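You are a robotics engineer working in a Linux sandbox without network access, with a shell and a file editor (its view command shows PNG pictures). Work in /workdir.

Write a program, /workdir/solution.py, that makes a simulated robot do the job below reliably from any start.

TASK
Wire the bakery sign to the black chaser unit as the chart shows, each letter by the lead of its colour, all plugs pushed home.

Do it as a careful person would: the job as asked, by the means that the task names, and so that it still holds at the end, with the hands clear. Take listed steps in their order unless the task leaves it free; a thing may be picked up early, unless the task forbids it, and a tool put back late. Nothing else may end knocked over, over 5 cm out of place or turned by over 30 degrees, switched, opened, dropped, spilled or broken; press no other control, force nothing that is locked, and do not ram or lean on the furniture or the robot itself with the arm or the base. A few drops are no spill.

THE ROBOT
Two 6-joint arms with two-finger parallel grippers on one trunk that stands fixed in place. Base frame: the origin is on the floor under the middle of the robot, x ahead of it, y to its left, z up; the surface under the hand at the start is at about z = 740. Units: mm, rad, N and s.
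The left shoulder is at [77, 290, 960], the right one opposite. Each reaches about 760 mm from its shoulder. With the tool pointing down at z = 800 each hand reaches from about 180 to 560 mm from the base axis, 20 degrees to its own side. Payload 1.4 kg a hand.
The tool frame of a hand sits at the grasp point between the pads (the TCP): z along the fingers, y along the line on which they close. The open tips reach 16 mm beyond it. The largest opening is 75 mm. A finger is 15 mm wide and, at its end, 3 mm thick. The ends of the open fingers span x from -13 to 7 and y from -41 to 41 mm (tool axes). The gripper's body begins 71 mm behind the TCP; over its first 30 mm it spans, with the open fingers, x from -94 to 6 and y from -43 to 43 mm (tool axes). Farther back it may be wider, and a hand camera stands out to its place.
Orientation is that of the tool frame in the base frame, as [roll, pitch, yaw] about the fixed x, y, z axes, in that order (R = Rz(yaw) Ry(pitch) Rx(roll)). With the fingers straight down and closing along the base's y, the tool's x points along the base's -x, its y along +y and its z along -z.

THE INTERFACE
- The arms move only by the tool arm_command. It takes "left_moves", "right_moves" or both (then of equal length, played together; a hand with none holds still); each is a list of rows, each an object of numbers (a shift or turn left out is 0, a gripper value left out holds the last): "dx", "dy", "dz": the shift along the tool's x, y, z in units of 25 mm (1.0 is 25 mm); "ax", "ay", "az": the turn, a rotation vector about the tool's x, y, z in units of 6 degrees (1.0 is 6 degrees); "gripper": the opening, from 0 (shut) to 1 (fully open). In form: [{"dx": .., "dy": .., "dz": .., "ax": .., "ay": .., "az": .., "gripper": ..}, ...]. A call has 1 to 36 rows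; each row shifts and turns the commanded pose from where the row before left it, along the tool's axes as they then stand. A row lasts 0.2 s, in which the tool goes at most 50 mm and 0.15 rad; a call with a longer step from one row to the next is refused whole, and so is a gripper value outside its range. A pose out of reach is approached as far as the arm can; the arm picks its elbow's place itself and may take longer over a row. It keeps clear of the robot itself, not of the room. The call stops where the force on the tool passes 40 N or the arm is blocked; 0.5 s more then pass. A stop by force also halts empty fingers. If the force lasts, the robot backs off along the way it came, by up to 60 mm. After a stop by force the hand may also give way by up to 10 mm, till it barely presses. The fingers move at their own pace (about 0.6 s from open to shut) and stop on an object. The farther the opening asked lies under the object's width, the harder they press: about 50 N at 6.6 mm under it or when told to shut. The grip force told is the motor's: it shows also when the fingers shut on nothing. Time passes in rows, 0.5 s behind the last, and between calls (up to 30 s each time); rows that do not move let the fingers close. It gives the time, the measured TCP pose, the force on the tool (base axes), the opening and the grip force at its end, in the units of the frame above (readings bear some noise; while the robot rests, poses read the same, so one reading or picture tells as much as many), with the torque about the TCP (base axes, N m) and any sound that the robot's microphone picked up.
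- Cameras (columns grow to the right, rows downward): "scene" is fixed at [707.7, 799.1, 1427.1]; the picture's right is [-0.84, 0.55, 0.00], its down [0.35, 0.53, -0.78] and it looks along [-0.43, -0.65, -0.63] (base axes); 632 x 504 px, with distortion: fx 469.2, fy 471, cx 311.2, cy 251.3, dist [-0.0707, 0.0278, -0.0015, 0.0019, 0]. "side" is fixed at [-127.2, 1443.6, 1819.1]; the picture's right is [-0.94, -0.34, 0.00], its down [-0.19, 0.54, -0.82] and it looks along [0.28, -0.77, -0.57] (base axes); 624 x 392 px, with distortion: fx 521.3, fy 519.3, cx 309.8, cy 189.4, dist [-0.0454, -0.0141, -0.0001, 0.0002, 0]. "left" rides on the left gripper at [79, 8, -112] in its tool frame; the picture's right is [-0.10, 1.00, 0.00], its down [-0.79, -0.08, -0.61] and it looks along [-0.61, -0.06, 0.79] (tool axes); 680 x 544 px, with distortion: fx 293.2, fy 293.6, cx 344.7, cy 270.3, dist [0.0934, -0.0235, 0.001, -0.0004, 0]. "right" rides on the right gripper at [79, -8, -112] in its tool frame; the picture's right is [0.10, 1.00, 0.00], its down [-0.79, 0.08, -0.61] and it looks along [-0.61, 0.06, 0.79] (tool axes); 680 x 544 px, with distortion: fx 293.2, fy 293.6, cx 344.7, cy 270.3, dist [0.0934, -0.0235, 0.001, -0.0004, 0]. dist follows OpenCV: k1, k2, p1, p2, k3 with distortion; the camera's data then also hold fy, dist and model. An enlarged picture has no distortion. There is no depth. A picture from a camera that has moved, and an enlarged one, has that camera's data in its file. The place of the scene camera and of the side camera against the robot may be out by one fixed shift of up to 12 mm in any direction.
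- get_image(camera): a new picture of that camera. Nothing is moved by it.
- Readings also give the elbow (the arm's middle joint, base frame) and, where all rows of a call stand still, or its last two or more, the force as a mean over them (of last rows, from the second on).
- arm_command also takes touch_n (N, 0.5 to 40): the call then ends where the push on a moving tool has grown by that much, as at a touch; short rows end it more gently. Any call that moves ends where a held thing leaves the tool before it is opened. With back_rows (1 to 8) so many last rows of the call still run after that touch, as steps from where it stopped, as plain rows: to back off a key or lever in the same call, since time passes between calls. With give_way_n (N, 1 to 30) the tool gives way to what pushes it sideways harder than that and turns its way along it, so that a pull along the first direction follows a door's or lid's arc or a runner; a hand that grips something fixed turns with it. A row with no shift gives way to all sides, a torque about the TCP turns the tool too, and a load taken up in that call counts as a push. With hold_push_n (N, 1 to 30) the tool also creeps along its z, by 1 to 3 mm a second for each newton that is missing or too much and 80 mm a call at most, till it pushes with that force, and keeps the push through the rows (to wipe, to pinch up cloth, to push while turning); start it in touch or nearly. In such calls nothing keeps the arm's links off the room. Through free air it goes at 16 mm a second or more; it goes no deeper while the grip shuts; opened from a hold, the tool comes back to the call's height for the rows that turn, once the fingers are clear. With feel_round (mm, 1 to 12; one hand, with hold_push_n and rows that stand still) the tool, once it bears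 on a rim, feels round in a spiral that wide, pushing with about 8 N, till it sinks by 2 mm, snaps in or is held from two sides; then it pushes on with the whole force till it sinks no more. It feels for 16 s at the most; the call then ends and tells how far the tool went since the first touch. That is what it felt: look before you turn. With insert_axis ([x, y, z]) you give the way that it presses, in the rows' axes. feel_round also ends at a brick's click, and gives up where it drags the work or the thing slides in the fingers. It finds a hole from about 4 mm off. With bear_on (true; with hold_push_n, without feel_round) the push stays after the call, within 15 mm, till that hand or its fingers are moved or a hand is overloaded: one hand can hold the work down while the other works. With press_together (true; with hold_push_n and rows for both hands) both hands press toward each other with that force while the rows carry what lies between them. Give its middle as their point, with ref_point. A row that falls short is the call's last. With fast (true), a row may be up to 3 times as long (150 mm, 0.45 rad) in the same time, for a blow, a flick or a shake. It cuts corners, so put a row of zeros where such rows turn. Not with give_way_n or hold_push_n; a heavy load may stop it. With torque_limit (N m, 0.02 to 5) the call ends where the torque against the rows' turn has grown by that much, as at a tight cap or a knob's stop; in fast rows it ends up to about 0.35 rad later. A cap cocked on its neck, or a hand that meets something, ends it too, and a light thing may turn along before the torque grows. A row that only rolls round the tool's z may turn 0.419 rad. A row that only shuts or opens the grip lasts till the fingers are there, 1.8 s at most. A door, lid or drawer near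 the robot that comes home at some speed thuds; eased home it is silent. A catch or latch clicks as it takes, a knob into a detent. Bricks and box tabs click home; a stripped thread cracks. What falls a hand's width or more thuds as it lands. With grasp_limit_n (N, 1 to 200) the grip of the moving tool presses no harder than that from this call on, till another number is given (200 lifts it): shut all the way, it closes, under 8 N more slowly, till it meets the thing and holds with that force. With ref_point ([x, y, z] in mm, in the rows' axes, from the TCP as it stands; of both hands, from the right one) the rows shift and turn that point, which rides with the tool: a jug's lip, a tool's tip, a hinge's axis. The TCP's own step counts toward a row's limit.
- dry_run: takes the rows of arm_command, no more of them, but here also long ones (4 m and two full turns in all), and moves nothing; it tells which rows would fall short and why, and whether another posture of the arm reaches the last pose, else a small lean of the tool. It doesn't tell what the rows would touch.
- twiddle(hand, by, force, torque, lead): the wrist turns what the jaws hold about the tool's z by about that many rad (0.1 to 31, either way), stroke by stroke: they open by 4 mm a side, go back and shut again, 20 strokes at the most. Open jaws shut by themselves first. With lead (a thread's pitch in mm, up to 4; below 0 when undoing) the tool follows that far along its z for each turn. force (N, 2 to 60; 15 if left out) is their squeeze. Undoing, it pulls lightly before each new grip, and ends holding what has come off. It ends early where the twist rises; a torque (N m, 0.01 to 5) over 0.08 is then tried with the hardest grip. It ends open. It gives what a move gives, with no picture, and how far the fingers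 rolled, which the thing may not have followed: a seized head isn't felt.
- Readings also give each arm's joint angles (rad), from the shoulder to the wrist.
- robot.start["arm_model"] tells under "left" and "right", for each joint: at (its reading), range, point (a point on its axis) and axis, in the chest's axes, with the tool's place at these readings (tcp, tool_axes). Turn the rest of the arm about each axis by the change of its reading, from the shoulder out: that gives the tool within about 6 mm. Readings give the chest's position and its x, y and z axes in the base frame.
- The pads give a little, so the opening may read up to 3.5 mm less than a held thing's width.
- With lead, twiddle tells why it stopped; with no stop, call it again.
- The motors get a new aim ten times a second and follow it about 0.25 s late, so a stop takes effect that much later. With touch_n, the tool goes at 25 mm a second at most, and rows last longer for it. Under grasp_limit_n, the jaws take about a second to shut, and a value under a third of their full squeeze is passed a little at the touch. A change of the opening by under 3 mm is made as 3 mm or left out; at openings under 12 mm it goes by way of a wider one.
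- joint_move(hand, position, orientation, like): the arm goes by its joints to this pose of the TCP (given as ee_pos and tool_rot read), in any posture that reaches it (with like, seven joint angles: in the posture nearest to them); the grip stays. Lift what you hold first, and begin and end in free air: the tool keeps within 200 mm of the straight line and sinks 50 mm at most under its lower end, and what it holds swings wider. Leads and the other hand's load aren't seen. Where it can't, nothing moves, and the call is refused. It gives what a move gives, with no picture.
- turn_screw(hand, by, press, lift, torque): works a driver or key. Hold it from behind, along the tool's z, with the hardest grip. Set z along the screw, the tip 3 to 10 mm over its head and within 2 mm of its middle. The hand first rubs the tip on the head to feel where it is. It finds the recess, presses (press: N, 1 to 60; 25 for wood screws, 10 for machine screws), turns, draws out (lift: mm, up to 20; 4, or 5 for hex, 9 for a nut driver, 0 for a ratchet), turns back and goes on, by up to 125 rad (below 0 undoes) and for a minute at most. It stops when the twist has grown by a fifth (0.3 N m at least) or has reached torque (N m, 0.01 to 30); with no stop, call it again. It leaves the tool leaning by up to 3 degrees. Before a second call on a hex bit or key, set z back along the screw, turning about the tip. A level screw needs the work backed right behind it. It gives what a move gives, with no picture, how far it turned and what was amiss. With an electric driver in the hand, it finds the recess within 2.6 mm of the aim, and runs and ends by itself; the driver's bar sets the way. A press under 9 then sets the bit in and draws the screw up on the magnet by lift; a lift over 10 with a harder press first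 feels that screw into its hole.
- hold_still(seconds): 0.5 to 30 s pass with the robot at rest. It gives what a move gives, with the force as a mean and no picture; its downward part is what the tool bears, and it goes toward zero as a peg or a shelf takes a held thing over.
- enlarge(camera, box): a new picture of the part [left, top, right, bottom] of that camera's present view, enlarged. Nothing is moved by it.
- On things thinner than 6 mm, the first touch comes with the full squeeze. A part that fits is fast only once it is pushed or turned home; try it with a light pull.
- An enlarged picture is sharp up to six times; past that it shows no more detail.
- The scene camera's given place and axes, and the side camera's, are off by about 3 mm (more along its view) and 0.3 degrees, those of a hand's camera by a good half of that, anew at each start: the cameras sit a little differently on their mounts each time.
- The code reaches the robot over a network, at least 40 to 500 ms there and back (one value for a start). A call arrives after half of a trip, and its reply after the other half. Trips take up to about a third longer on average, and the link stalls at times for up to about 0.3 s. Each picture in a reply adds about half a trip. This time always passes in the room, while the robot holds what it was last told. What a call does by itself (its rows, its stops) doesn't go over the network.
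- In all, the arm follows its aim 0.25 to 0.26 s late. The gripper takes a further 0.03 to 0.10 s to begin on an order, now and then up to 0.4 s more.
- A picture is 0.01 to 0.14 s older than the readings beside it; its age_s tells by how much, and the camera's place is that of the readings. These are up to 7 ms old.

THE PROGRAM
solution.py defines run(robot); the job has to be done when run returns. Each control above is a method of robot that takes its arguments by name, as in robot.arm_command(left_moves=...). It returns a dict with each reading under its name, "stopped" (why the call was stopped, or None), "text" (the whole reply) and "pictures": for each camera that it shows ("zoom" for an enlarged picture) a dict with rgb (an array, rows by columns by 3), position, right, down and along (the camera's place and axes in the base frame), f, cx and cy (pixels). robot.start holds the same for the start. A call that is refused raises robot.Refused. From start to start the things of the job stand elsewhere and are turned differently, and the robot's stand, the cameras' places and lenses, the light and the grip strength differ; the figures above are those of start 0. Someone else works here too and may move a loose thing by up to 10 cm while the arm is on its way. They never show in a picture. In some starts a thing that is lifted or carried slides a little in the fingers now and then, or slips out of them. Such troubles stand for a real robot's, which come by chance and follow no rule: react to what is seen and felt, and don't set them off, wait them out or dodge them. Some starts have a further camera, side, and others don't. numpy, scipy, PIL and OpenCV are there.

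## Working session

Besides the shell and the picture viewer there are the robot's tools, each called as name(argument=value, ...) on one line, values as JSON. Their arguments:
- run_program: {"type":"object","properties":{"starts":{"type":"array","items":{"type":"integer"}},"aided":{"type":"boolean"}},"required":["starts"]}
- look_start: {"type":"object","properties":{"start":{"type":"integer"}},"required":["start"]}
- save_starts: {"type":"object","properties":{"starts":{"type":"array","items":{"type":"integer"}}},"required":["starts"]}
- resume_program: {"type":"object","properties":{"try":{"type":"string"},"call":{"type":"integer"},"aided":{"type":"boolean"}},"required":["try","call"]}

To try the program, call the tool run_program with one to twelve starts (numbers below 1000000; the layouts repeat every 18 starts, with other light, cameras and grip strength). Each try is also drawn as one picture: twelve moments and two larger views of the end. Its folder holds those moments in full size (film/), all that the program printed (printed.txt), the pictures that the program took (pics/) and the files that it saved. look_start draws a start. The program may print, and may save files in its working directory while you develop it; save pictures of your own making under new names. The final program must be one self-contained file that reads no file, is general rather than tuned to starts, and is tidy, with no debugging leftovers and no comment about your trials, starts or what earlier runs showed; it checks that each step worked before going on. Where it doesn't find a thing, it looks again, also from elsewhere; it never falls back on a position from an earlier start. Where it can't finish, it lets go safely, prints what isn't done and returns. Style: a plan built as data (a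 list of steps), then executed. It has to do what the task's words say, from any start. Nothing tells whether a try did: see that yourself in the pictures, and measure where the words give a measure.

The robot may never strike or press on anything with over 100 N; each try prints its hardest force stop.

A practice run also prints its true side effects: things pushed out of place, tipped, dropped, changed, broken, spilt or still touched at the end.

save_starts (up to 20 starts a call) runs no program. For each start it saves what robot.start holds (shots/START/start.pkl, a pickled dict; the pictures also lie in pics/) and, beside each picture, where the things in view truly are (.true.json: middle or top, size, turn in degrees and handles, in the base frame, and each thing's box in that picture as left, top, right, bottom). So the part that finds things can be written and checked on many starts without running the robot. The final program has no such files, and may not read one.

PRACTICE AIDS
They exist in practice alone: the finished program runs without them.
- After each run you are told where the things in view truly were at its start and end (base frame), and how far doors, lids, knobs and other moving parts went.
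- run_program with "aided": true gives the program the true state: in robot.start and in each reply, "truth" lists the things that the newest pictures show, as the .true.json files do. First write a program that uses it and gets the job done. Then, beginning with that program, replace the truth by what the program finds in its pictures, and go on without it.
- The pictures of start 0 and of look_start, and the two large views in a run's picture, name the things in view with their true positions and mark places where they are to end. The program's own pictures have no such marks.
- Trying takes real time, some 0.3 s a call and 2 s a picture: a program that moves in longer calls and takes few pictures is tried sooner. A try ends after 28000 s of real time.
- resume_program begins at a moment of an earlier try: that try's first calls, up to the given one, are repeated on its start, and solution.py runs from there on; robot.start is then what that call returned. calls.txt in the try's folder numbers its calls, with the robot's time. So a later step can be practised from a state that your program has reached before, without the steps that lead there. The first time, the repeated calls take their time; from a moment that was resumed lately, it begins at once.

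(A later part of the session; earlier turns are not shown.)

```bash
cd /workdir; awk '/=====/{p=/blue lead into letter/} p' runs/037_start20/log.txt | cut -c1-150 | head -40; echo; awk '/=====/{p=/orange lead into letter/} p' runs/037_start6/log.txt | cut -c1-150 | tail -42;  awk '/=====/{p=/green lead into output/} p' runs/037_start6/log.txt | cut -c1-180 | head -30
```

```text
 185 ===== plug the blue lead into letter E t=362
 188 survey right blue [('0.99', 'rig [  85.3 -200.8  -29.6] h -99')] [array([ -3., -22.,  13.]), array([  83., -203.,  -29.])]
 188 take left Take(way=1, tilt=22, roll=8, back=4.6, opening=30, skew=0)
 191 close look 1.00 q 0.99 rig [  85.9 -202.4  -29.5] h -100 moved [ 0.5 -1.6  0.1]
 196 shut 12.70 off [-1.7 -0.9  0. ]
 199 in hand 0.60 c [-7.9  2.8 16.1] g -68.1 tip [-29.2   2.9  24.7] guess c [-5.2  0.  17.6] g -67.8
 201 insert left sign spin 0
 207 face: last 2.9 light 4.4 pressed 7.1 [6.8 0.9] [7.1 5.5 0.8] [-15.6   3.3   0.9]
 210 peck [ 0. -1.] landed [ 1.4 -0.1] gain 0.4 [7.5 5.1 1.3]
 213 peck [-0.2 -1.5] landed [ 2.3 -0.5] gain 0.9 [8.  4.8 0.9]
 217 peck [-0.2 -1.5] landed [ 1.5 -0.4] gain 0.9 [8.  4.7 1.5]
 221 peck [-0.5 -1.5] landed [ 0.7 -0.1] gain 0.8 [7.9 4.3 1.6]
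 224 peck [-0.5 -1.8] landed [ 0.3 -0.8] gain 0.6 [7.7 4.1 0.6]
 227 peck [-0.2 -2.5] landed [ 0.2 -0.8] gain 0.7 [7.8 3.7 1. ]
 230 peck [-0.2 -2.8] landed [-0.1 -1. ] gain 0.4 [7.5 3.8 0.6]
 233 peck [ 0. -3.] landed [-0.4 -1. ] gain 0.3 [ 7.4  3.4 -0.1]
 236 peck [ 0. -3.] landed [-0.3 -1. ] gain 0.1 [7.2 3.4 0. ]
 239 peck [ 0.2 -3. ] landed [-0.2 -1.1] gain 0.1 [7.2 3.3 0.8]
 242 peck [ 0.2 -3.2] landed [-0.3 -1.8] gain 0.2 [ 7.3  3.5 -0.4]
 245 peck [ 0.5 -3.2] landed [-0.2 -2. ] gain -0.1 [7.  2.8 0.1]
 248 peck [-0.8  1.2] landed [-0.5 -1.5] gain -0.3 [ 6.8  2.8 -0.6]
 251 peck [-0.8  1.2] landed [-0.6 -1.5] gain -0.6 [ 6.4  2.1 -0.3]
 255 in hand 0.83 c [-11.3   0.5  20.8] g -71.9 tip [-33.1   0.5  27.9] guess c [-7.9  2.8 16.1] g -68.1
 257 insert left sign spin 0
 264 face: last 6.9 light 7.6 pressed 11.8 [2.9 0.2] [11.8  2.8 -0.1] [-4.9 -0.9  2.1]
 268 peck [ 0.  -1.2] landed [ 0.6 -1.2] gain 2.8 [12.1  2.7 -0.4]
 269    shove 13: depth 3.8 [11.3  1.8 -1.4] 11.90
 270    [heard: snap]
 270    shove 16: depth 6.6 [14.1  0.4 -1. ] 11.90

 558 ===== plug the orange lead into letter Y t=1088
 567    [heard: pop]
 570 in hand 0.70 c [-6.6 -1.3 20.5] g 27.3 tip [ 3.9 -1.4 40.9] guess c [-4.  0. 20.] g 24.0
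 570 landing [  95.  -264.5  -29.6] 25
 574 in hand 0.73 c [-7.4 -1.1 22.5] g 27.4 tip [ 3.2 -1.2 42.9] guess c [-6.6 -1.3 20.5] g 27.3
 576 insert right chaser spin 84
 581 face: last 1.4 light 1.8 pressed 2.5 [ 9.4 -1.8] [ 2.5  9.8 -2.9] [-0.7 -1.1 11.9]
 584 peck [0.  1.5] landed [0.8 1.7] gain 3.3 [5.7 2.8 1.4]
 585    shove 13: depth 5.6 [7.4 0.9 1.3] 12.10
 586    [heard: snap]
 586    shove 17: depth 8.5 [10.3  1.6  2. ] 12.10
 591 survey right orange [('0.99', 'rig [  52.3 -182.6  -29.6] h -90'), ('0.51', 'rig [ 46.5 -55.3 -29.6] h 117')] []
 591 take left Take(way=1, tilt=22, roll=0, back=4.6, opening=30, skew=0)
 594 close look 0.99 q 0.85 rig [  52.2 -188.   -29.1] h -88 moved [-0.  -5.4  0.5]
 599 shut 12.60 off [-3.7 -0.3  0.1]
 602 in hand 0.59 c [-6.7  0.1 15.3] g -68.1 tip [-28.1   0.1  23.9] guess c [-7.3  0.  15.1] g -68.1
 604 insert left sign spin 0
 610 face: last 8.2 light 8.5 pressed 11.1 [5.8 0.3] [11.1  9.   1.1] [-18.3  12.8   1. ]
 613 peck [ 0. -1.] landed [ 1.2 -1.6] gain 0.0 [11.1  3.3 -3.3]
 616 peck [-0.5 -0.5] landed [ 0.2 -1.4] gain 0.4 [11.4  2.1 -1.8]
 619 peck [-0.5  0.2] landed [ 0.6 -0.7] gain 0.5 [11.6  3.1 -1.3]
 622 peck [-1.   0.2] landed [-0.3 -0.1] gain 0.2 [11.3  2.2 -1.2]
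 625 peck [-1.  -2.5] landed [-1.7 -3.6] gain 0.1 [11.2  1.3 -7.8]
 628 peck [-1.5 -1.5] landed [-1.3  0.6] gain 0.5 [11.6  1.2  0.2]
 631 peck [-1.5 -1.8] landed [-2.3 -1.7] gain 0.3 [11.4 -0.1 -3.1]
 634 peck [ 0.2 -3.2] landed [0.9 2.4] gain 3.0 [14.1  4.9  4.2]
 635    shove 13: depth 3.7 [12.2  3.2  2.7] 12.10
 636    shove 16: depth 3.7 [12.2  3.3  3.4] 12.10
 637    shove 19: depth 4.4 [12.9  3.2  3.5] 12.10
 638    shove 21: depth 4.5 [13.   3.1  3.7] 12.10
 639    shove 22: depth 5.4 [13.9  3.5  2. ] 12.10
 640    shove 23: depth 6.0 [14.5  3.   2.8] 12.10
 649 in hand 0.64 c [-5.6 -0.3 12.1] g -57.6 tip [-25.1  -0.3  24.4] guess c [-6.7  0.1 15.3] g -68.1
 651 insert left sign spin 0
 656 face: last 4.4 light 5.5 pressed 7.8 [7.9 1.4] [ 7.8 10.6  2.4] [-4.9 -4.8 -0.3]
 659 peck [ 0.  -0.8] landed [2.3 0.3] gain 4.0 [11.8  4.1  2.3]
 660    [heard: snap]
 660    shove 13: depth 9.5 [15.   3.1  0.6] 12.10
 380 ===== plug the green lead into output 1 t=738
 383 survey right green [('0.88', 'rig [  23.2 -278.4  -29.6] h -174'), ('0.48', 'rig [ 298.5 -289.2  -29.6] h -171')] [array([  34., -281.,  -29.]), array([ 340., -290.,  -30.])]
 384 close look 1.00 q 0.92 rig [  22.3 -277.4  -29.6] h -174 moved [-0.9  1.  -0. ]
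 384 take right Take(way=-1, tilt=-10, roll=0, back=10.5, opening=30, skew=0)
 386 close look 1.00 q 0.87 rig [  22.  -276.8  -29.7] h -175 moved [-0.3  0.6 -0. ]
 390 shut 12.60 off [ 0.   0.5 -0.8]
 396 in hand 0.60 c [ 5.7  0.  10.5] g 80.1 tip [28.3 -0.1 14.4] guess c [ 5.1  0.  12.4] g 80.2
 401 pivoted [  47.2 -111.6    3.5] 12.80
 404 in hand 0.73 c [-3.9  0.3 19.8] g 9.6 tip [-0.   0.4 42.5] guess c [-0.3  0.  18.7] g 24.0
 404 TROUBLE the plug does not turn in the fingers
 410 survey right green [('0.98', 'rig [  84.6 -260.8  -29.6] h 156'), ('0.95', 'rig [ 110.4 -167.3  -29.6] h -159')] [array([  95., -262.,  -26.]), array([ 121., -171.,  -24.])]
 410 take right Take(way=-1, tilt=-10, roll=0, back=10.5, opening=30, skew=0)
 412 close look 1.00 q 0.90 rig [  83.3 -259.6  -29.6] h 156 moved [-1.3  1.2  0. ]
 416 shut 12.60 off [ 0.8 -0.6  0.3]
 422 in hand 0.72 c [ 8.7 -0.1 11.9] g 80.2 tip [31.4 -0.2 15.8] guess c [ 5.9  0.  13.6] g 80.3
 427 pivoted [  48.7 -112.7    4.7] 12.80
 430 in hand 0.72 c [-2.9 -0.5 19.7] g 7.7 tip [ 0.2 -0.6 42.5] guess c [ 0.2 -0.1 22.1] g 24.0
 430 TROUBLE the plug does not turn in the fingers
 436 survey right green [('0.97', 'rig [  77.9 -149.3  -29.6] h -177'), ('0.96', 'rig [  78.5 -231.   -29.6] h 120')] [array([  89., -153.,  -26.]), array([  90., -233.,  -27.])]
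 436 shift right Take(way=-1, tilt=15, roll=0, back=5, opening=26, skew=0) to rig [  80.  -200.   -29.6] h -177 (0, -18, 18)
 438 close look 1.00 q 0.97 rig [  76.1 -149.6  -27. ] h -177 moved [-1.8 -0.3  2.7]
 442 shut 12.80 off [ 0.5  0.8 -0.5]
 450 survey right green [('0.95', 'rig [  74.1 -238.8  -29.6] h 102'), ('0.94', 'rig [  82.3 -202.2  -29.6] h -177')] [array([  86., -240.,  -30.]), array([  94., -204.,  -29.])]
 450 take right Take(way=-1, tilt=-10, roll=0, back=10.5, opening=30, skew=0)
 452 close look 1.00 q 0.98 rig [  72.6 -238.   -29.8] h 100 moved [-1.5  0.9 -0.2]
 456 shut 12.60 off [-0.   0.4 -0.4]
 462 in hand 0.70 c [ 4.8 -0.4 10.5] g 80.2 tip [27.5 -0.2 14.4] guess c [ 4.4  0.  12.8] g 80.2
 467 pivoted [  47.1 -110.8    2.4] 12.80
 470 in hand 0.73 c [-4.5 -0.3 19.7] g 17.5 tip [ 2.4 -0.1 41.6] guess c [-0.8 -0.4 18. ] g 24.0
 470 landing [111.1 193.2 -29.6] 48
```

```bash
cd /workdir && ls && wc -l src/*.py && cat build.sh && cat ew.py
```

```text
__pycache__
a1.py
a10.py
a11.py
a12.py
a13.py
a14.py
a15.py
a16.py
a17.py
a18.py
a19.py
a2.py
a20.py
a21.py
a22.py
a23.py
a24.py
a25.py
a26.py
a27.py
a28.py
a29.py
a3.py
a30.py
a31.py
a32.py
a33.py
a34.py
a35.py
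a4.py
a5.py
a6.py
a7.py
a8.py
a9.py
ba1.py
ba2.pkl
ba2.py
build.sh
core.py
cp.py
dev.py
e1.py
e10.py
e11.py
e12.py
e13.py
e14.py
e15.py
e2.py
e3.py
e4.py
e5.py
e6.py
e7.py
e8.py
e9.py
em.py
ew.py
ew2.py
ew3.py
gauge.py
head7.py
head9.py
kin0.py
lib0.py
m2.py
m3.py
measure.py
montage.py
pics
pics.py
replay.py
runs
sfm.py
shots
solution.py
src
src_v1
src_v2
src_v3
src_v4
start0
sub.py
t1.py
truth.py
v
vis0.py
  142 src/10_base.py
  118 src/20_marks.py
  328 src/30_arm.py
  274 src/40_plug.py
   59 src/45_chart.py
   82 src/50_room.py
  125 src/55_pin.py
  234 src/60_job.py
  414 src/70_wire.py
  139 src/80_run.py
 1915 total
#!/bin/bash
# build.sh [experiment.py]; without an argument: the final program (lines marked #dev are left out)
cd /workdir
cat src/*.py > core.py
if [ -n "$1" ]; then cat core.py dev.py "$1" > solution.py; else grep -v '#dev$' core.py > solution.py; fi
python3 -m py_compile solution.py
run = wrap(whole)
```

```bash
cd /workdir && cat src/10_base.py src/20_marks.py
```

```text
from collections import namedtuple
from itertools import islice, product

import cv2
import numpy as np
from scipy.ndimage import gaussian_filter1d
from scipy.spatial.transform import Rotation

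X, Y, Z = np.eye(3)
TABLE = 740.0
SIDE = {"left": 1, "right": -1}

# The rig's frame lies amid the chaser's sockets: x toward the sign, y toward socket 1, z up.
CHASER_TOP = 36.0
SIGN_FACE = 174.4
CHASER_SOCKETS = np.array([[0, 100 - 40 * k, 0] for k in range(6)], float)
SIGN_SOCKETS = np.array([[SIGN_FACE, 205 - 82 * k, -7.2] for k in range(6)], float)
DIGITS = np.array([[-27.57, 100.2, 0], [-27.13, 60.09, 0], [-26.81, 19.44, 0],
                   [-26.88, -20.49, 0], [-26.5, -59.77, 0], [-26.82, -99.43, 0]])
DIGIT_AREAS = np.array([106.5, 126.9, 125.8, 124.5, 138.6, 138.2])
MARKS = np.vstack([DIGITS, CHASER_SOCKETS, SIGN_SOCKETS])


class Trouble(Exception):
    """A step did not come off."""


# ---------------------------------------------------------------- geometry

def unit(v):
    return np.asarray(v, float) / np.linalg.norm(v)


def turn(vector):
    return cv2.Rodrigues(np.asarray(vector, float))[0]


def turn_of(matrix):
    return Rotation.from_matrix(matrix[:3, :3]).as_rotvec()


def frame(position=(0, 0, 0), axes=np.eye(3)):
    pose = np.eye(4)
    pose[:3, :3], pose[:3, 3] = axes, position
    return pose


def inv(pose):
    return frame(-pose[:3, 3] @ pose[:3, :3], pose[:3, :3].T)


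def apply(pose, points):
    return np.asarray(points, float) @ pose[:3, :3].T + pose[:3, 3]


def about(point, spin, shift=(0, 0, 0)):
    """The motion that turns by the vector spin about a point and then shifts."""
    axes = turn(spin)
    return frame(point - axes @ point + shift, axes)


def moved(pose, shift):
    return frame(pose[:3, 3] + shift, pose[:3, :3])


def squared(columns):
    u, _, v = np.linalg.svd(np.array(columns, float).T)
    return u @ v


def hand_pose(position, yaw=0.0, tilt=0.0, roll=0.0):
    """Fingers down, then leant forward by tilt and turned about the vertical by yaw (degrees)."""
    axes = Rotation.from_euler("ZYX", [yaw, -tilt, roll], degrees=True).as_matrix()
    return frame(position, axes @ np.diag([-1.0, 1.0, -1.0]))


def between(a, b, share):
    axes = a[:3, :3] @ turn(share * turn_of(inv(a) @ b))
    return frame(a[:3, 3] + share * (b[:3, 3] - a[:3, 3]), axes)


def apart(a, b):
    """The distance in mm and the angle in degrees between two poses."""
    return np.linalg.norm(a[:3, 3] - b[:3, 3]), np.degrees(np.linalg.norm(turn_of(inv(a) @ b)))


def heading(vector):
    return np.degrees(np.arctan2(vector[1], vector[0]))


def toward(degrees):
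    """The level unit vector at a heading."""
    return np.array([np.cos(np.radians(degrees)), np.sin(np.radians(degrees)), 0.0])


def wrapped(degrees):
    return (degrees + 180) % 360 - 180


def disc(radius):
    return cv2.getStructuringElement(cv2.MORPH_ELLIPSE, (2 * int(radius) + 1,) * 2)


class View:
    """A picture with its camera, whose pose has the axes right, down and along."""

    def __init__(self, picture):
        self.rgb = picture["rgb"]
        self.lens = np.array([[picture["f"], 0, picture["cx"]],
                              [0, picture.get("fy", picture["f"]), picture["cy"]], [0, 0, 1.0]])
        self.dist = np.array(picture.get("dist", np.zeros(5)), float)
        self.told = frame(picture["position"], squared([picture[k] for k in ("right", "down", "along")]))
        self.pose = self.told

    def pixels(self, points, pose=None):
        q = apply(inv(self.pose if pose is None else pose), points)
        depth = np.maximum(q[..., 2], 1e-3)
        x, y = q[..., 0] / depth, q[..., 1] / depth
        r = np.minimum(x * x + y * y, 3.0)
        k1, k2, p1, p2 = self.dist[:4]
        k = 1 + k1 * r + k2 * r * r
        u = x * k + 2 * p1 * x * y + p2 * (r + 2 * x * x)
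        v = y * k + p1 * (r + 2 * y * y) + 2 * p2 * x * y
        return np.stack([u * self.lens[0, 0] + self.lens[0, 2], v * self.lens[1, 1] + self.lens[1, 2]], -1)

    def rays(self, pixels):
        flat = cv2.undistortPoints(np.asarray(pixels, float).reshape(-1, 1, 2), self.lens, self.dist).reshape(-1, 2)
        return np.c_[flat, np.ones(len(flat))] @ self.pose[:3, :3].T

    def shows(self, points, margin=0):
        uv = self.pixels(points)
        return ((uv >= margin) & (uv <= np.array(self.rgb.shape[1::-1]) - 1 - margin)).all(-1)

    def flat(self, middle, across, down, half_width, half_height, step, image=None):
        """The picture drawn on a plane, and the place of each of its pixels."""
        u = np.arange(-half_width, half_width + step / 2, step)
        v = np.arange(-half_height, half_height + step / 2, step)
        places = middle + u[None, :, None] * across + v[:, None, None] * down
        table = np.clip(self.pixels(places), -9, 9999).astype(np.float32)
        drawn = cv2.remap(self.rgb if image is None else image, table, None, cv2.INTER_LINEAR)
        return drawn.astype(np.float32), places


# ---------------------------------------------------------------- the marks on the chaser and the sign

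def blobs(mask, places):
    """The middle, area, width and height of each patch of a mask on a plane."""
    count, _, stats, middles = cv2.connectedComponentsWithStats(mask.astype(np.uint8))
    origin = places[0, 0]
    across, down = places[0, 1] - origin, places[1, 0] - origin
    step = np.linalg.norm(across)
    return [(origin + across * middles[i, 0] + down * middles[i, 1],
             stats[i, 4] * step ** 2, stats[i, 2] * step, stats[i, 3] * step) for i in range(1, count)]


def find_digits(view, rig, reach):
    step = 0.4 if reach < 50 else 0.6
    image, places = view.flat(apply(rig, DIGITS.mean(0)), rig[:3, 1], rig[:3, 0], 115 + reach, 14 + reach, step)
    grey = image.min(2)
    ground = cv2.morphologyEx(grey, cv2.MORPH_OPEN, disc(4.5 / step))
    peak = cv2.dilate(grey, disc(5 / step))
    mask = (grey > (ground + peak) / 2) & (peak - ground > 60) & (ground < 0.65 * peak)
    return [b for b in blobs(mask, places) if 50 < b[1] < 220 and 7 < b[2] < 24 and 12 < b[3] < 30]


def find_ring(view, place, rig, reach):
    step = 0.15
    image, places = view.flat(place, rig[:3, 1], rig[:3, 0], reach + 5, reach + 5, step)
    k = int(5 / step)
    radius = np.hypot(*np.mgrid[-k:k + 1, -k:k + 1]) * step
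    ring = np.exp(-((radius - 3.6) / 0.45) ** 2).astype(np.float32)
    band = ((radius > 2.4) & (radius < 5)).astype(np.float32)
    match = cv2.matchTemplate(image.mean(2), ring, cv2.TM_CCOEFF_NORMED, mask=band)
    match = np.nan_to_num(match, posinf=0, neginf=0)
    i, j = np.unravel_index(match.argmax(), match.shape)
    inside = 0 < i < len(match) - 1 and 0 < j < len(match) - 1
    return places[i + k, j + k] if inside and 0.55 < match[i, j] <= 1 else None


def find_holes(view, rig, reach):
    step = 0.4
    image, places = view.flat(apply(rig, SIGN_SOCKETS.mean(0)), rig[:3, 1], Z, 215 + reach, 10 + reach, step)
    grey = cv2.GaussianBlur(image.mean(2), (0, 0), 1)
    ground = cv2.morphologyEx(grey, cv2.MORPH_CLOSE, disc(6 / step))
    deepest = cv2.erode(grey, disc(4 / step))
    mask = (grey < (ground + deepest) / 2) & (deepest < 0.72 * ground)
    return [b for b in blobs(mask, places)
            if 15 < b[1] < 50 and 4 < b[2] < 11 and 4 < b[3] < 11 and b[1] > 0.55 * b[2] * b[3]]


def pair_up(found, row, reach):
    """Which patches answer to which marks of a row that may lie up to reach off."""
    best, best_score = [], -1
    places = np.array([b[0] for b in found])
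    for place in places:
        for anchor in row:
            shift = place - anchor
            if np.linalg.norm(shift) > reach:
                continue
            gaps = np.linalg.norm(places[None] - (row + shift)[:, None], axis=2)
            allowed = 3 + (0.2 if reach > 50 else 0.1) * np.linalg.norm(row - anchor, axis=1)
            pairs = [(k, found[gaps[k].argmin()]) for k in range(len(row)) if gaps[k].min() < min(allowed[k], 18)]
            score = len(pairs) - 0.9 * np.linalg.norm(shift) / reach
            if score > best_score:
                best, best_score = pairs, score
    return best


def find_marks(view, rig, reach):
    """The marks that a view shows, as {index in MARKS: pixel}."""
    places, fine, seen = apply(rig, MARKS), reach < 10, {}
    for k, blob in pair_up(find_digits(view, rig, reach), places[:6], reach):
        if not fine or abs(blob[1] / DIGIT_AREAS[k] - 1) < 0.15:
            seen[k] = blob[0]
    for k, blob in pair_up(find_holes(view, rig, reach), places[12:], reach):
        seen[12 + k] = blob[0]
    for k in range(6, 12):
        if fine and view.shows(places[k], 10):
            ring = find_ring(view, places[k], rig, 3)
            if ring is not None:
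                seen[k] = ring
    return {k: view.pixels(place) for k, place in seen.items() if view.shows(place, 4)}


def find_rig(view, guess):
    """The rig's rough pose from the chaser's six digits, or None."""
    pairs = pair_up(find_digits(view, guess, 170), apply(guess, DIGITS), 190)
    if len(pairs) < 6:
        return None
    places = np.array([blob[0] for _, blob in pairs])
    along = places[0] - places[-1]
    if np.abs(np.cross(places - places.mean(0), unit(along))).max() > 3:
        return None
    axes = turn(Z * np.radians(heading(along) - 90))
    return frame(places.mean(0) - axes @ DIGITS.mean(0), axes)


def mark_misses(view, pose, rig, marks):
    """How far the marks lie from where a camera pose puts them, and how that changes with a motion of the camera."""
    places = apply(rig, MARKS[list(marks)])
    at = view.pixels(places, pose)
    steps = np.diag([1e-4] * 3 + [1e-2] * 3)
    slopes = [(view.pixels(places, about(pose[:3, 3], s[:3], s[3:]) @ pose) - at).ravel() / s.max() for s in steps]
    return (np.array(list(marks.values())) - at).ravel(), np.array(slopes).T


def fit_camera(view, start, rig, marks, spread):
    """The camera pose near start that fits the marks, and the marks that agree with it."""
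    if not marks:
        return start, marks
    motion, pose = np.zeros(6), start
    for scale in (30, 10, 3, 1, 0.5, 0.5, 0.5):
        miss, slopes = mark_misses(view, pose, rig, marks)
        far = np.repeat(np.linalg.norm(miss.reshape(-1, 2), axis=1), 2)
        weight = 1 / (1 + (far / scale) ** 2) / 0.25 ** 2
        normal = slopes.T @ (slopes * weight[:, None]) + np.diag(spread ** -2.0)
        motion += np.linalg.solve(normal, slopes.T @ (weight * miss) - motion / spread ** 2)
        pose = about(start[:3, 3], motion[:3], motion[3:]) @ start
    return pose, {k: uv for (k, uv), miss in zip(marks.items(), far[::2]) if miss < 1.2}
```

```bash
cd /workdir && cat src/30_arm.py
```

```text
# ---------------------------------------------------------------- an arm, and how its true pose differs from its readings

OFFSET_SPREAD = np.radians([1.3, 0.5, 0.6, 2.0, 2.0, 2.0])
SAG = np.array([0, 0.0008, 0, 0.009, 0.008, 0])
SAG_SPREAD = np.array([0, 0.0005, 0.001, 0.003, 0.005, 0])
PLAY = np.array([0.002] * 3 + [0.5] * 3)
UNKNOWNS = 48
STIFFNESS = np.array([80, 80, 80, 10, 10, 10.0])
SLACK = np.radians([0.25, 0.55, 0.35, 0.4, 0.38, 0.3])


class Arm:
    """One arm's readings and chain. Its errors are six numbers a joint, the joints' sag and the camera's seat."""

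    def __init__(self, name, start):
        model = start["arm_model"][name]
        self.name, self.side = name, SIDE[name]
        self.used = [i for i, axis in enumerate(model["axis"]) if np.any(axis)]
        chest = frame(start["chest position"], squared(start["chest axes"]))
        self.rest = np.array(model["at"])[self.used]
        self.limits = np.array(model["range"])[self.used]
        self.points = apply(chest, np.array(model["point"])[self.used])
        self.axes = np.array([chest[:3, :3] @ unit(model["axis"][i]) for i in self.used])
        self.tool = chest @ frame(model["tcp"], squared(model["tool_axes"]))
        self.base = self.points[0]
        self.errors = np.zeros(UNKNOWNS)
        self.middle = 0.0
        self.read(start)
        self.aim, self.bias = self.joints, np.zeros(6)
        self.home = hand_pose([270, 360 * self.side, 980], 0, -8)
        self.ready = self.solve(hand_pose([380, 220 * self.side, 840], 0, 10))
        self.first = View(start["pictures"][name])
        self.eye = inv(self.told) @ self.first.told
        bench = bench_colour(self.first.rgb)
        self.balance = BENCH_TONE * bench[1] / bench

    def read(self, reply):
        axes = Rotation.from_euler("xyz", reply[self.name + "_tool_rot"]).as_matrix()
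        self.told = frame(reply[self.name + "_ee_pos"], axes)
        self.joints = np.array(reply[self.name + "_joint angles"])[self.used]
        finer = self.solve(self.told, margin=-0.1)
        self.joints = self.joints if finer is None else finer
        self.width = reply[self.name + "_grip_width"]
        self.force = np.array(reply[self.name + "_ft_force"])

    def chain(self, joints):
        """The tool's pose, and each joint's point and axes (the first is the one it turns about)."""
        motion, points, bases = np.eye(4), [], []
        for point, axis, angle in zip(self.points, self.axes, joints - self.rest):
            other = unit(np.cross(axis, X if abs(axis[2]) > 0.7 else Z))
            points.append(apply(motion, point))
            bases.append(np.array([axis, other, np.cross(axis, other)]) @ motion[:3, :3].T)
            motion = motion @ about(point, axis * angle)
        return motion @ self.tool, np.array(points), np.array(bases)

    def slopes(self, joints, point=(0, 0, 0)):
        """How a point of the tool moves (mm) and the tool turns with each joint."""
        tool, points, bases = self.chain(joints)
        return np.vstack([np.cross(bases[:, 0], apply(tool, point) - points).T, bases[:, 0].T])

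    def yielding(self, joints, push, point=(0, 0, 0)):
        """How far the joints give way when a point of the tool pushes with a force (N)."""
        return self.slopes(joints, point)[:3].T @ push / 1000 / STIFFNESS

    def solve(self, target, joints=None, margin=0.0):
        """Joint angles that reach a pose, or None."""
        joints = self.joints if joints is None else joints
        low, high = self.limits[:, 0] + margin, self.limits[:, 1] - margin
        last = np.inf
        for count in range(40):
            tool, points, bases = self.chain(joints)
            miss = np.r_[(target[:3, 3] - tool[:3, 3]) / 200, turn_of(target @ inv(tool))]
            size = np.linalg.norm(miss)
            if size < 2e-4:
                return joints
            if count > 8 and size > 0.98 * last:
                break
            slopes = np.vstack([np.cross(bases[:, 0], tool[:3, 3] - points).T / 200, bases[:, 0].T])
            step = slopes.T @ np.linalg.solve(slopes @ slopes.T + 1e-3 * np.eye(6), miss)
            joints, last = np.clip(joints + step * min(1, 0.5 / (np.abs(step).max() + 1e-9)), low, high), size
        return None

    def error_motions(self, joints):
        """For each joint its point, its usual sag, and what one unit of each unknown does there."""
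        tool, points, bases = self.chain(joints)
        masses = [(1, 1.47, points[1:3].mean(0)), (2, 0.98, points[2:4].mean(0)), (3, 0.47, points[3:5].mean(0)),
                  (4, 0.4, points[5]), (5, 0.8, apply(tool, [-38, 0, -95]))]
        parts = []
        for j, (point, base) in enumerate(zip(points, bases)):
            lever = sum(mass * (place - point) for link, mass, place in masses if link >= j)
            torque = 9.81e-3 * np.cross(lever, -Z) @ base[0]
            built = 1.0 if j < 5 else 0.0
            effect = np.zeros((6, UNKNOWNS))
            effect[:3, 6 * j:6 * j + 3] = base.T * [OFFSET_SPREAD[j], 0.003 * built, 0.003 * built]
            effect[3:, 6 * j + 3:6 * j + 6] = base.T * 0.8 * built
            effect[:3, 36 + j] = base[0] * torque * SAG_SPREAD[j]
            parts.append((point, np.r_[base[0] * torque * SAG[j], 0, 0, 0], effect))
        return parts

    def error(self, parts):
        """The motion that takes the tool from where it is read to where it is."""
        total = np.eye(4)
        for point, usual, effect in parts:
            motion = usual + effect @ self.errors
            total = total @ about(point, motion[:3], motion[3:])
        return total

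    @property
    def seat(self):
        return frame(self.errors[45:] * 1.5, turn(self.errors[42:45] * 0.003))

    @property
    def pose(self):
        return self.error(self.error_motions(self.joints)) @ self.told

    def camera(self, view):
        """The pose of this hand's camera at a view, and how it changes with each unknown."""
        pose = self.error(view.parts) @ view.told @ self.seat
        slopes = np.zeros((6, UNKNOWNS))
        for point, _, effect in view.parts:
            slopes[:3] += effect[:3]
            slopes[3:] += effect[3:] + np.cross(effect[:3].T, pose[:3, 3] - point).T
        slopes[:3, 42:45] = pose[:3, :3] * 0.003
        slopes[3:, 45:] = pose[:3, :3] * 1.5
        return pose, slopes

    def joints_for(self, target, joints=None):
        """What the joints have to read for the tool to be at a pose, or None."""
        joints = self.joints if joints is None else joints
        for _ in range(3):
            last, joints = joints, self.solve(inv(self.error(self.error_motions(joints))) @ target, joints)
            if joints is None or np.abs(joints - last).max() < 0.01:
                break
        return joints


def rows_through(poses, step, swing, grip=None):
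    """The rows that lead straight from each pose to the next, at most step mm and swing rad at a time."""
    rows = []
    for a, b in zip(poses, poses[1:]):
        distance, angle = apart(a, b)
        count = max(1, int(np.ceil(max(distance / step, np.radians(angle) / swing))))
        for i in range(count):
            change = inv(between(a, b, i / count)) @ between(a, b, (i + 1) / count)
            values = np.r_[change[:3, 3] / 25, np.degrees(turn_of(change)) / 6]
            rows.append(dict(zip(("dx", "dy", "dz", "ax", "ay", "az"), map(float, values))))
    if grip is not None:
        rows[0]["gripper"] = float(np.clip(grip / 75, 0, 1))
    return rows


class Cell:
    """The robot at its bench: it moves, looks, and keeps the rig's pose and the arms' errors up to date."""

    def __init__(self, robot):
        self.robot = robot
        self.arms = {name: Arm(name, robot.start) for name in SIDE}
        self.rig = None
        self.sightings = []
        self.snaps = 0

    def command(self, arm, rows, aim=None, **options):
        """Runs rows that end at the joint angles aim, and tells whether they did."""
        for i in range(0, len(rows), 36):
            reply = self.robot.arm_command(**{arm.name + "_moves": rows[i:i + 36]}, **options)
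            for each in self.arms.values():
                each.read(reply)
            self.snaps += "snap" in str(reply.get("heard"))
            if reply["stopped"] or "out of reach" in reply["text"]:
                arm.aim = arm.joints
                return False
        arm.aim = arm.aim if aim is None else aim
        return True

    def drive(self, arm, stops, step=30, swing=0.12, grip=None, push=None, point=(0, 0, 0), **options):
        """Moves through joint angles in one call. The command leads each joint by its slack, and by what
        it will yield to a push (N, at a point of the tool; one for all stops or one for each)."""
        joints, lead, aims = arm.joints, arm.aim - arm.joints, [arm.aim]
        way = np.zeros(6)
        for stop, force in zip(stops, np.broadcast_to(0 if push is None else push, (len(stops), 3))):
            last, joints = joints, stop
            change = joints - last
            long = np.abs(change).max() > 0.2
            if long:
                before = arm.solve(between(arm.chain(joints)[0], arm.chain(last)[0], 0.2), joints)
                change = change if before is None else joints - before
            way = np.where(np.abs(change) > 0.0008, np.sign(change), way)
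            lead = np.where(way != 0, arm.bias + way * SLACK, np.clip(lead, arm.bias - SLACK, arm.bias + SLACK))
            if not long and push is None:
                aims.append(last + lead - 0.2 * way * SLACK)
            aims.append(joints + lead + arm.yielding(joints, force, point))
        aims = np.clip(aims, arm.limits[:, 0], arm.limits[:, 1])
        rows = rows_through([arm.chain(aim)[0] for aim in aims], step, swing, grip)
        done = self.command(arm, rows, aims[-1], **options)
        if done and push is None:
            arm.bias = arm.bias + 0.7 * np.abs(way) * np.clip(joints - arm.joints, -0.03, 0.03)
        return done

    def go(self, arm, *targets, **options):
        """Moves the tool through poses in one call."""
        stops = [arm.joints]
        for target in targets:
            joints = arm.joints_for(target, stops[-1])
            stops.append(arm.joints_for(target, arm.ready) if joints is None else joints)
            if stops[-1] is None:
                raise Trouble("a pose is out of the %s arm's reach" % arm.name)
        return self.drive(arm, stops[1:], **options)

    def within_reach(self, arm, pose):
        """The pose, or as much of the way to it as the arm can go."""
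        poses = (between(arm.pose, pose, share) for share in (1, 0.8, 0.6, 0.4, 0.2))
        return next((nearer for nearer in poses if arm.joints_for(nearer) is not None), arm.pose)

    def settle(self, arm, target, within=1.0, degrees=1.0, tries=4, point=(0, 0, 0)):
        """Nudges the tool until a point that rides with it is where the target has it."""
        for _ in range(tries):
            now = arm.pose
            if np.linalg.norm(apply(now, point) - apply(target, point)) < within and apart(now, target)[1] < degrees:
                return True
            self.go(arm, target, step=10)
        return np.linalg.norm(apply(arm.pose, point) - apply(target, point)) < 2 * within

    def grip(self, arm, width, **options):
        self.command(arm, [{"gripper": float(np.clip(width / 75, 0, 1))}, {}], **options)

    def look(self, arm, box=None):
        """A picture by a hand's camera, enlarged to a box if one is given, with the camera's true pose."""
        if box is None:
            view = View(self.robot.get_image(camera=arm.name)["pictures"][arm.name])
        else:
            view = View(self.robot.enlarge(camera=arm.name, box=[int(v) for v in box])["pictures"]["zoom"])
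        view.arm, view.parts = arm, arm.error_motions(arm.joints)
        view.pose = arm.camera(view)[0]
        return view

    def zoom(self, arm, points):
        """An enlarged picture that takes in some points."""
        pixels = arm.first.pixels(points, arm.pose @ arm.eye @ arm.seat)
        edge = np.array(arm.first.rgb.shape[1::-1])
        low = np.clip(pixels.min(0), 0, edge - 60)
        return self.look(arm, np.r_[low, np.clip(pixels.max(0), low + 50, edge - 1)])

    def look_at(self, arm, plug, around):
        """An enlarged picture of a plug and of what lies within so many mm of it."""
        return self.zoom(arm, apply(plug, CORNERS * (np.r_[PIN_END, BODY[1:]] + around)))

    def sight(self, view, rough=False):
        """Fits a view to the marks that it shows and learns from them. Gives their number."""
        start = view.arm.camera(view)[0]
        view.pose = start
        if all(other.arm is not view.arm for other in self.sightings):
            # An arm may be off by more than the digits are apart, so its first view has to show all six.
            rig = find_rig(view, self.rig)
            if rig is None:
                return 0
            view.pose = self.rig @ inv(rig) @ start
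        if rough:
            view.pose, _ = fit_camera(view, start, self.rig, find_marks(view, self.rig, 19), PLAY * 18)
        marks = find_marks(view, self.rig, 6)
        view.pose, marks = fit_camera(view, start, self.rig, marks, PLAY * (18 if rough else 3))
        view.marks = marks
        if len(marks) >= (8 if rough else 4):
            self.sightings.append(view)
            self.calibrate()
            view.pose, _ = fit_camera(view, view.arm.camera(view)[0], self.rig, marks, PLAY * 1.5)
        return len(marks)

    def calibrate(self):
        """Least squares for the rig's pose and both arms' errors over all sightings."""
        first = {name: 4 + UNKNOWNS * i for i, name in enumerate(self.arms)}
        for _ in range(2):
            normal = np.diag(np.r_[1e-4, 1e-4, 4.0, 1.0, np.ones(2 * UNKNOWNS)])
            pull = -np.r_[0, 0, 4.0 * (self.rig[2, 3] - TABLE - CHASER_TOP), 0,
                          np.concatenate([arm.errors for arm in self.arms.values()])]
            for view in self.sightings:
                pose, by_errors = view.arm.camera(view)
                miss, slopes = mark_misses(view, pose, self.rig, view.marks)
                motion = np.zeros((6, len(pull)))
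                motion[3:, :3] = -np.eye(3)
                motion[:, 3] = -np.r_[Z, np.cross(Z, pose[:3, 3] - self.rig[:3, 3])]
                motion[:, first[view.arm.name]:first[view.arm.name] + UNKNOWNS] = by_errors
                weight = np.linalg.inv(0.25 ** 2 * np.eye(len(miss)) + (slopes * PLAY ** 2) @ slopes.T)
                if view is not self.sightings[-1]:
                    weight /= max(1.0, miss @ weight @ miss / (len(miss) + 12))
                normal += motion.T @ (slopes.T @ weight @ slopes) @ motion
                pull += motion.T @ (slopes.T @ weight @ miss)
            change = np.linalg.solve(normal, pull)
            self.rig = about(self.rig[:3, 3], Z * change[3], change[:3]) @ self.rig
            for name, arm in self.arms.items():
                arm.errors = arm.errors + change[first[name]:first[name] + UNKNOWNS]

    def at_rig(self, position, yaw=0.0, tilt=0.0, roll=0.0):
        return self.rig @ hand_pose(position, yaw, tilt, roll)

    def park(self, arm):
        above = moved(arm.pose, Z * max(0.0, 930 - arm.pose[2, 3]))
        self.go(arm, above, arm.home, step=40, grip=75)

    def find_rig(self):
        guess = frame([340, 0, TABLE + CHASER_TOP])
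        for name, place in (("left", (290, 20, 985)), ("right", (290, -20, 985)),
                            ("left", (370, 110, 970)), ("right", (370, -110, 970))):
            arm = self.arms[name]
            self.go(arm, hand_pose(place), step=40)
            view = self.look(arm)
            self.rig = find_rig(view, guess)
            if self.rig is not None and self.sight(view, rough=True) >= 8:
                return arm
            self.sightings = []
            self.park(arm)
        raise Trouble("the chaser is not to be seen")

    def tour(self, arm):
        """Shows the rig to a hand's camera from many postures."""
        s, seen = arm.side, 0
        stops = [((-10, 40, 170), 0, 12, 0), ((0, -30, 100), 0, 25, 0), ((20, 0, 90), -45, 35, 0),
                 ((20, 60, 130), 35, 10, 0), ((0, 150, 150), 0, 10, -22), ((10, 170, 110), -50, 35, 0),
                 ((40, 250, 130), -75, 25, 0), ((0, 300, 190), -35, 10, 0)]
        for extra in ([], [((-30, 0, 210), 0, 12, 0)]):
            for (x, y, z), yaw, tilt, roll in extra + stops:
                poses = (self.at_rig([x - nearer / 2, s * (y + nearer), z], s * yaw, tilt, s * roll) for nearer in (0, 40, 80))
                for pose in islice((pose for pose in poses if arm.joints_for(pose, arm.ready) is not None), 1):
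                    self.go(arm, pose, step=40)
                    seen += self.sight(self.look(arm), rough=seen < 5) >= 8
            if seen >= 4:
                return
        raise Trouble("the %s hand's camera does not make out the rig" % arm.name)
```

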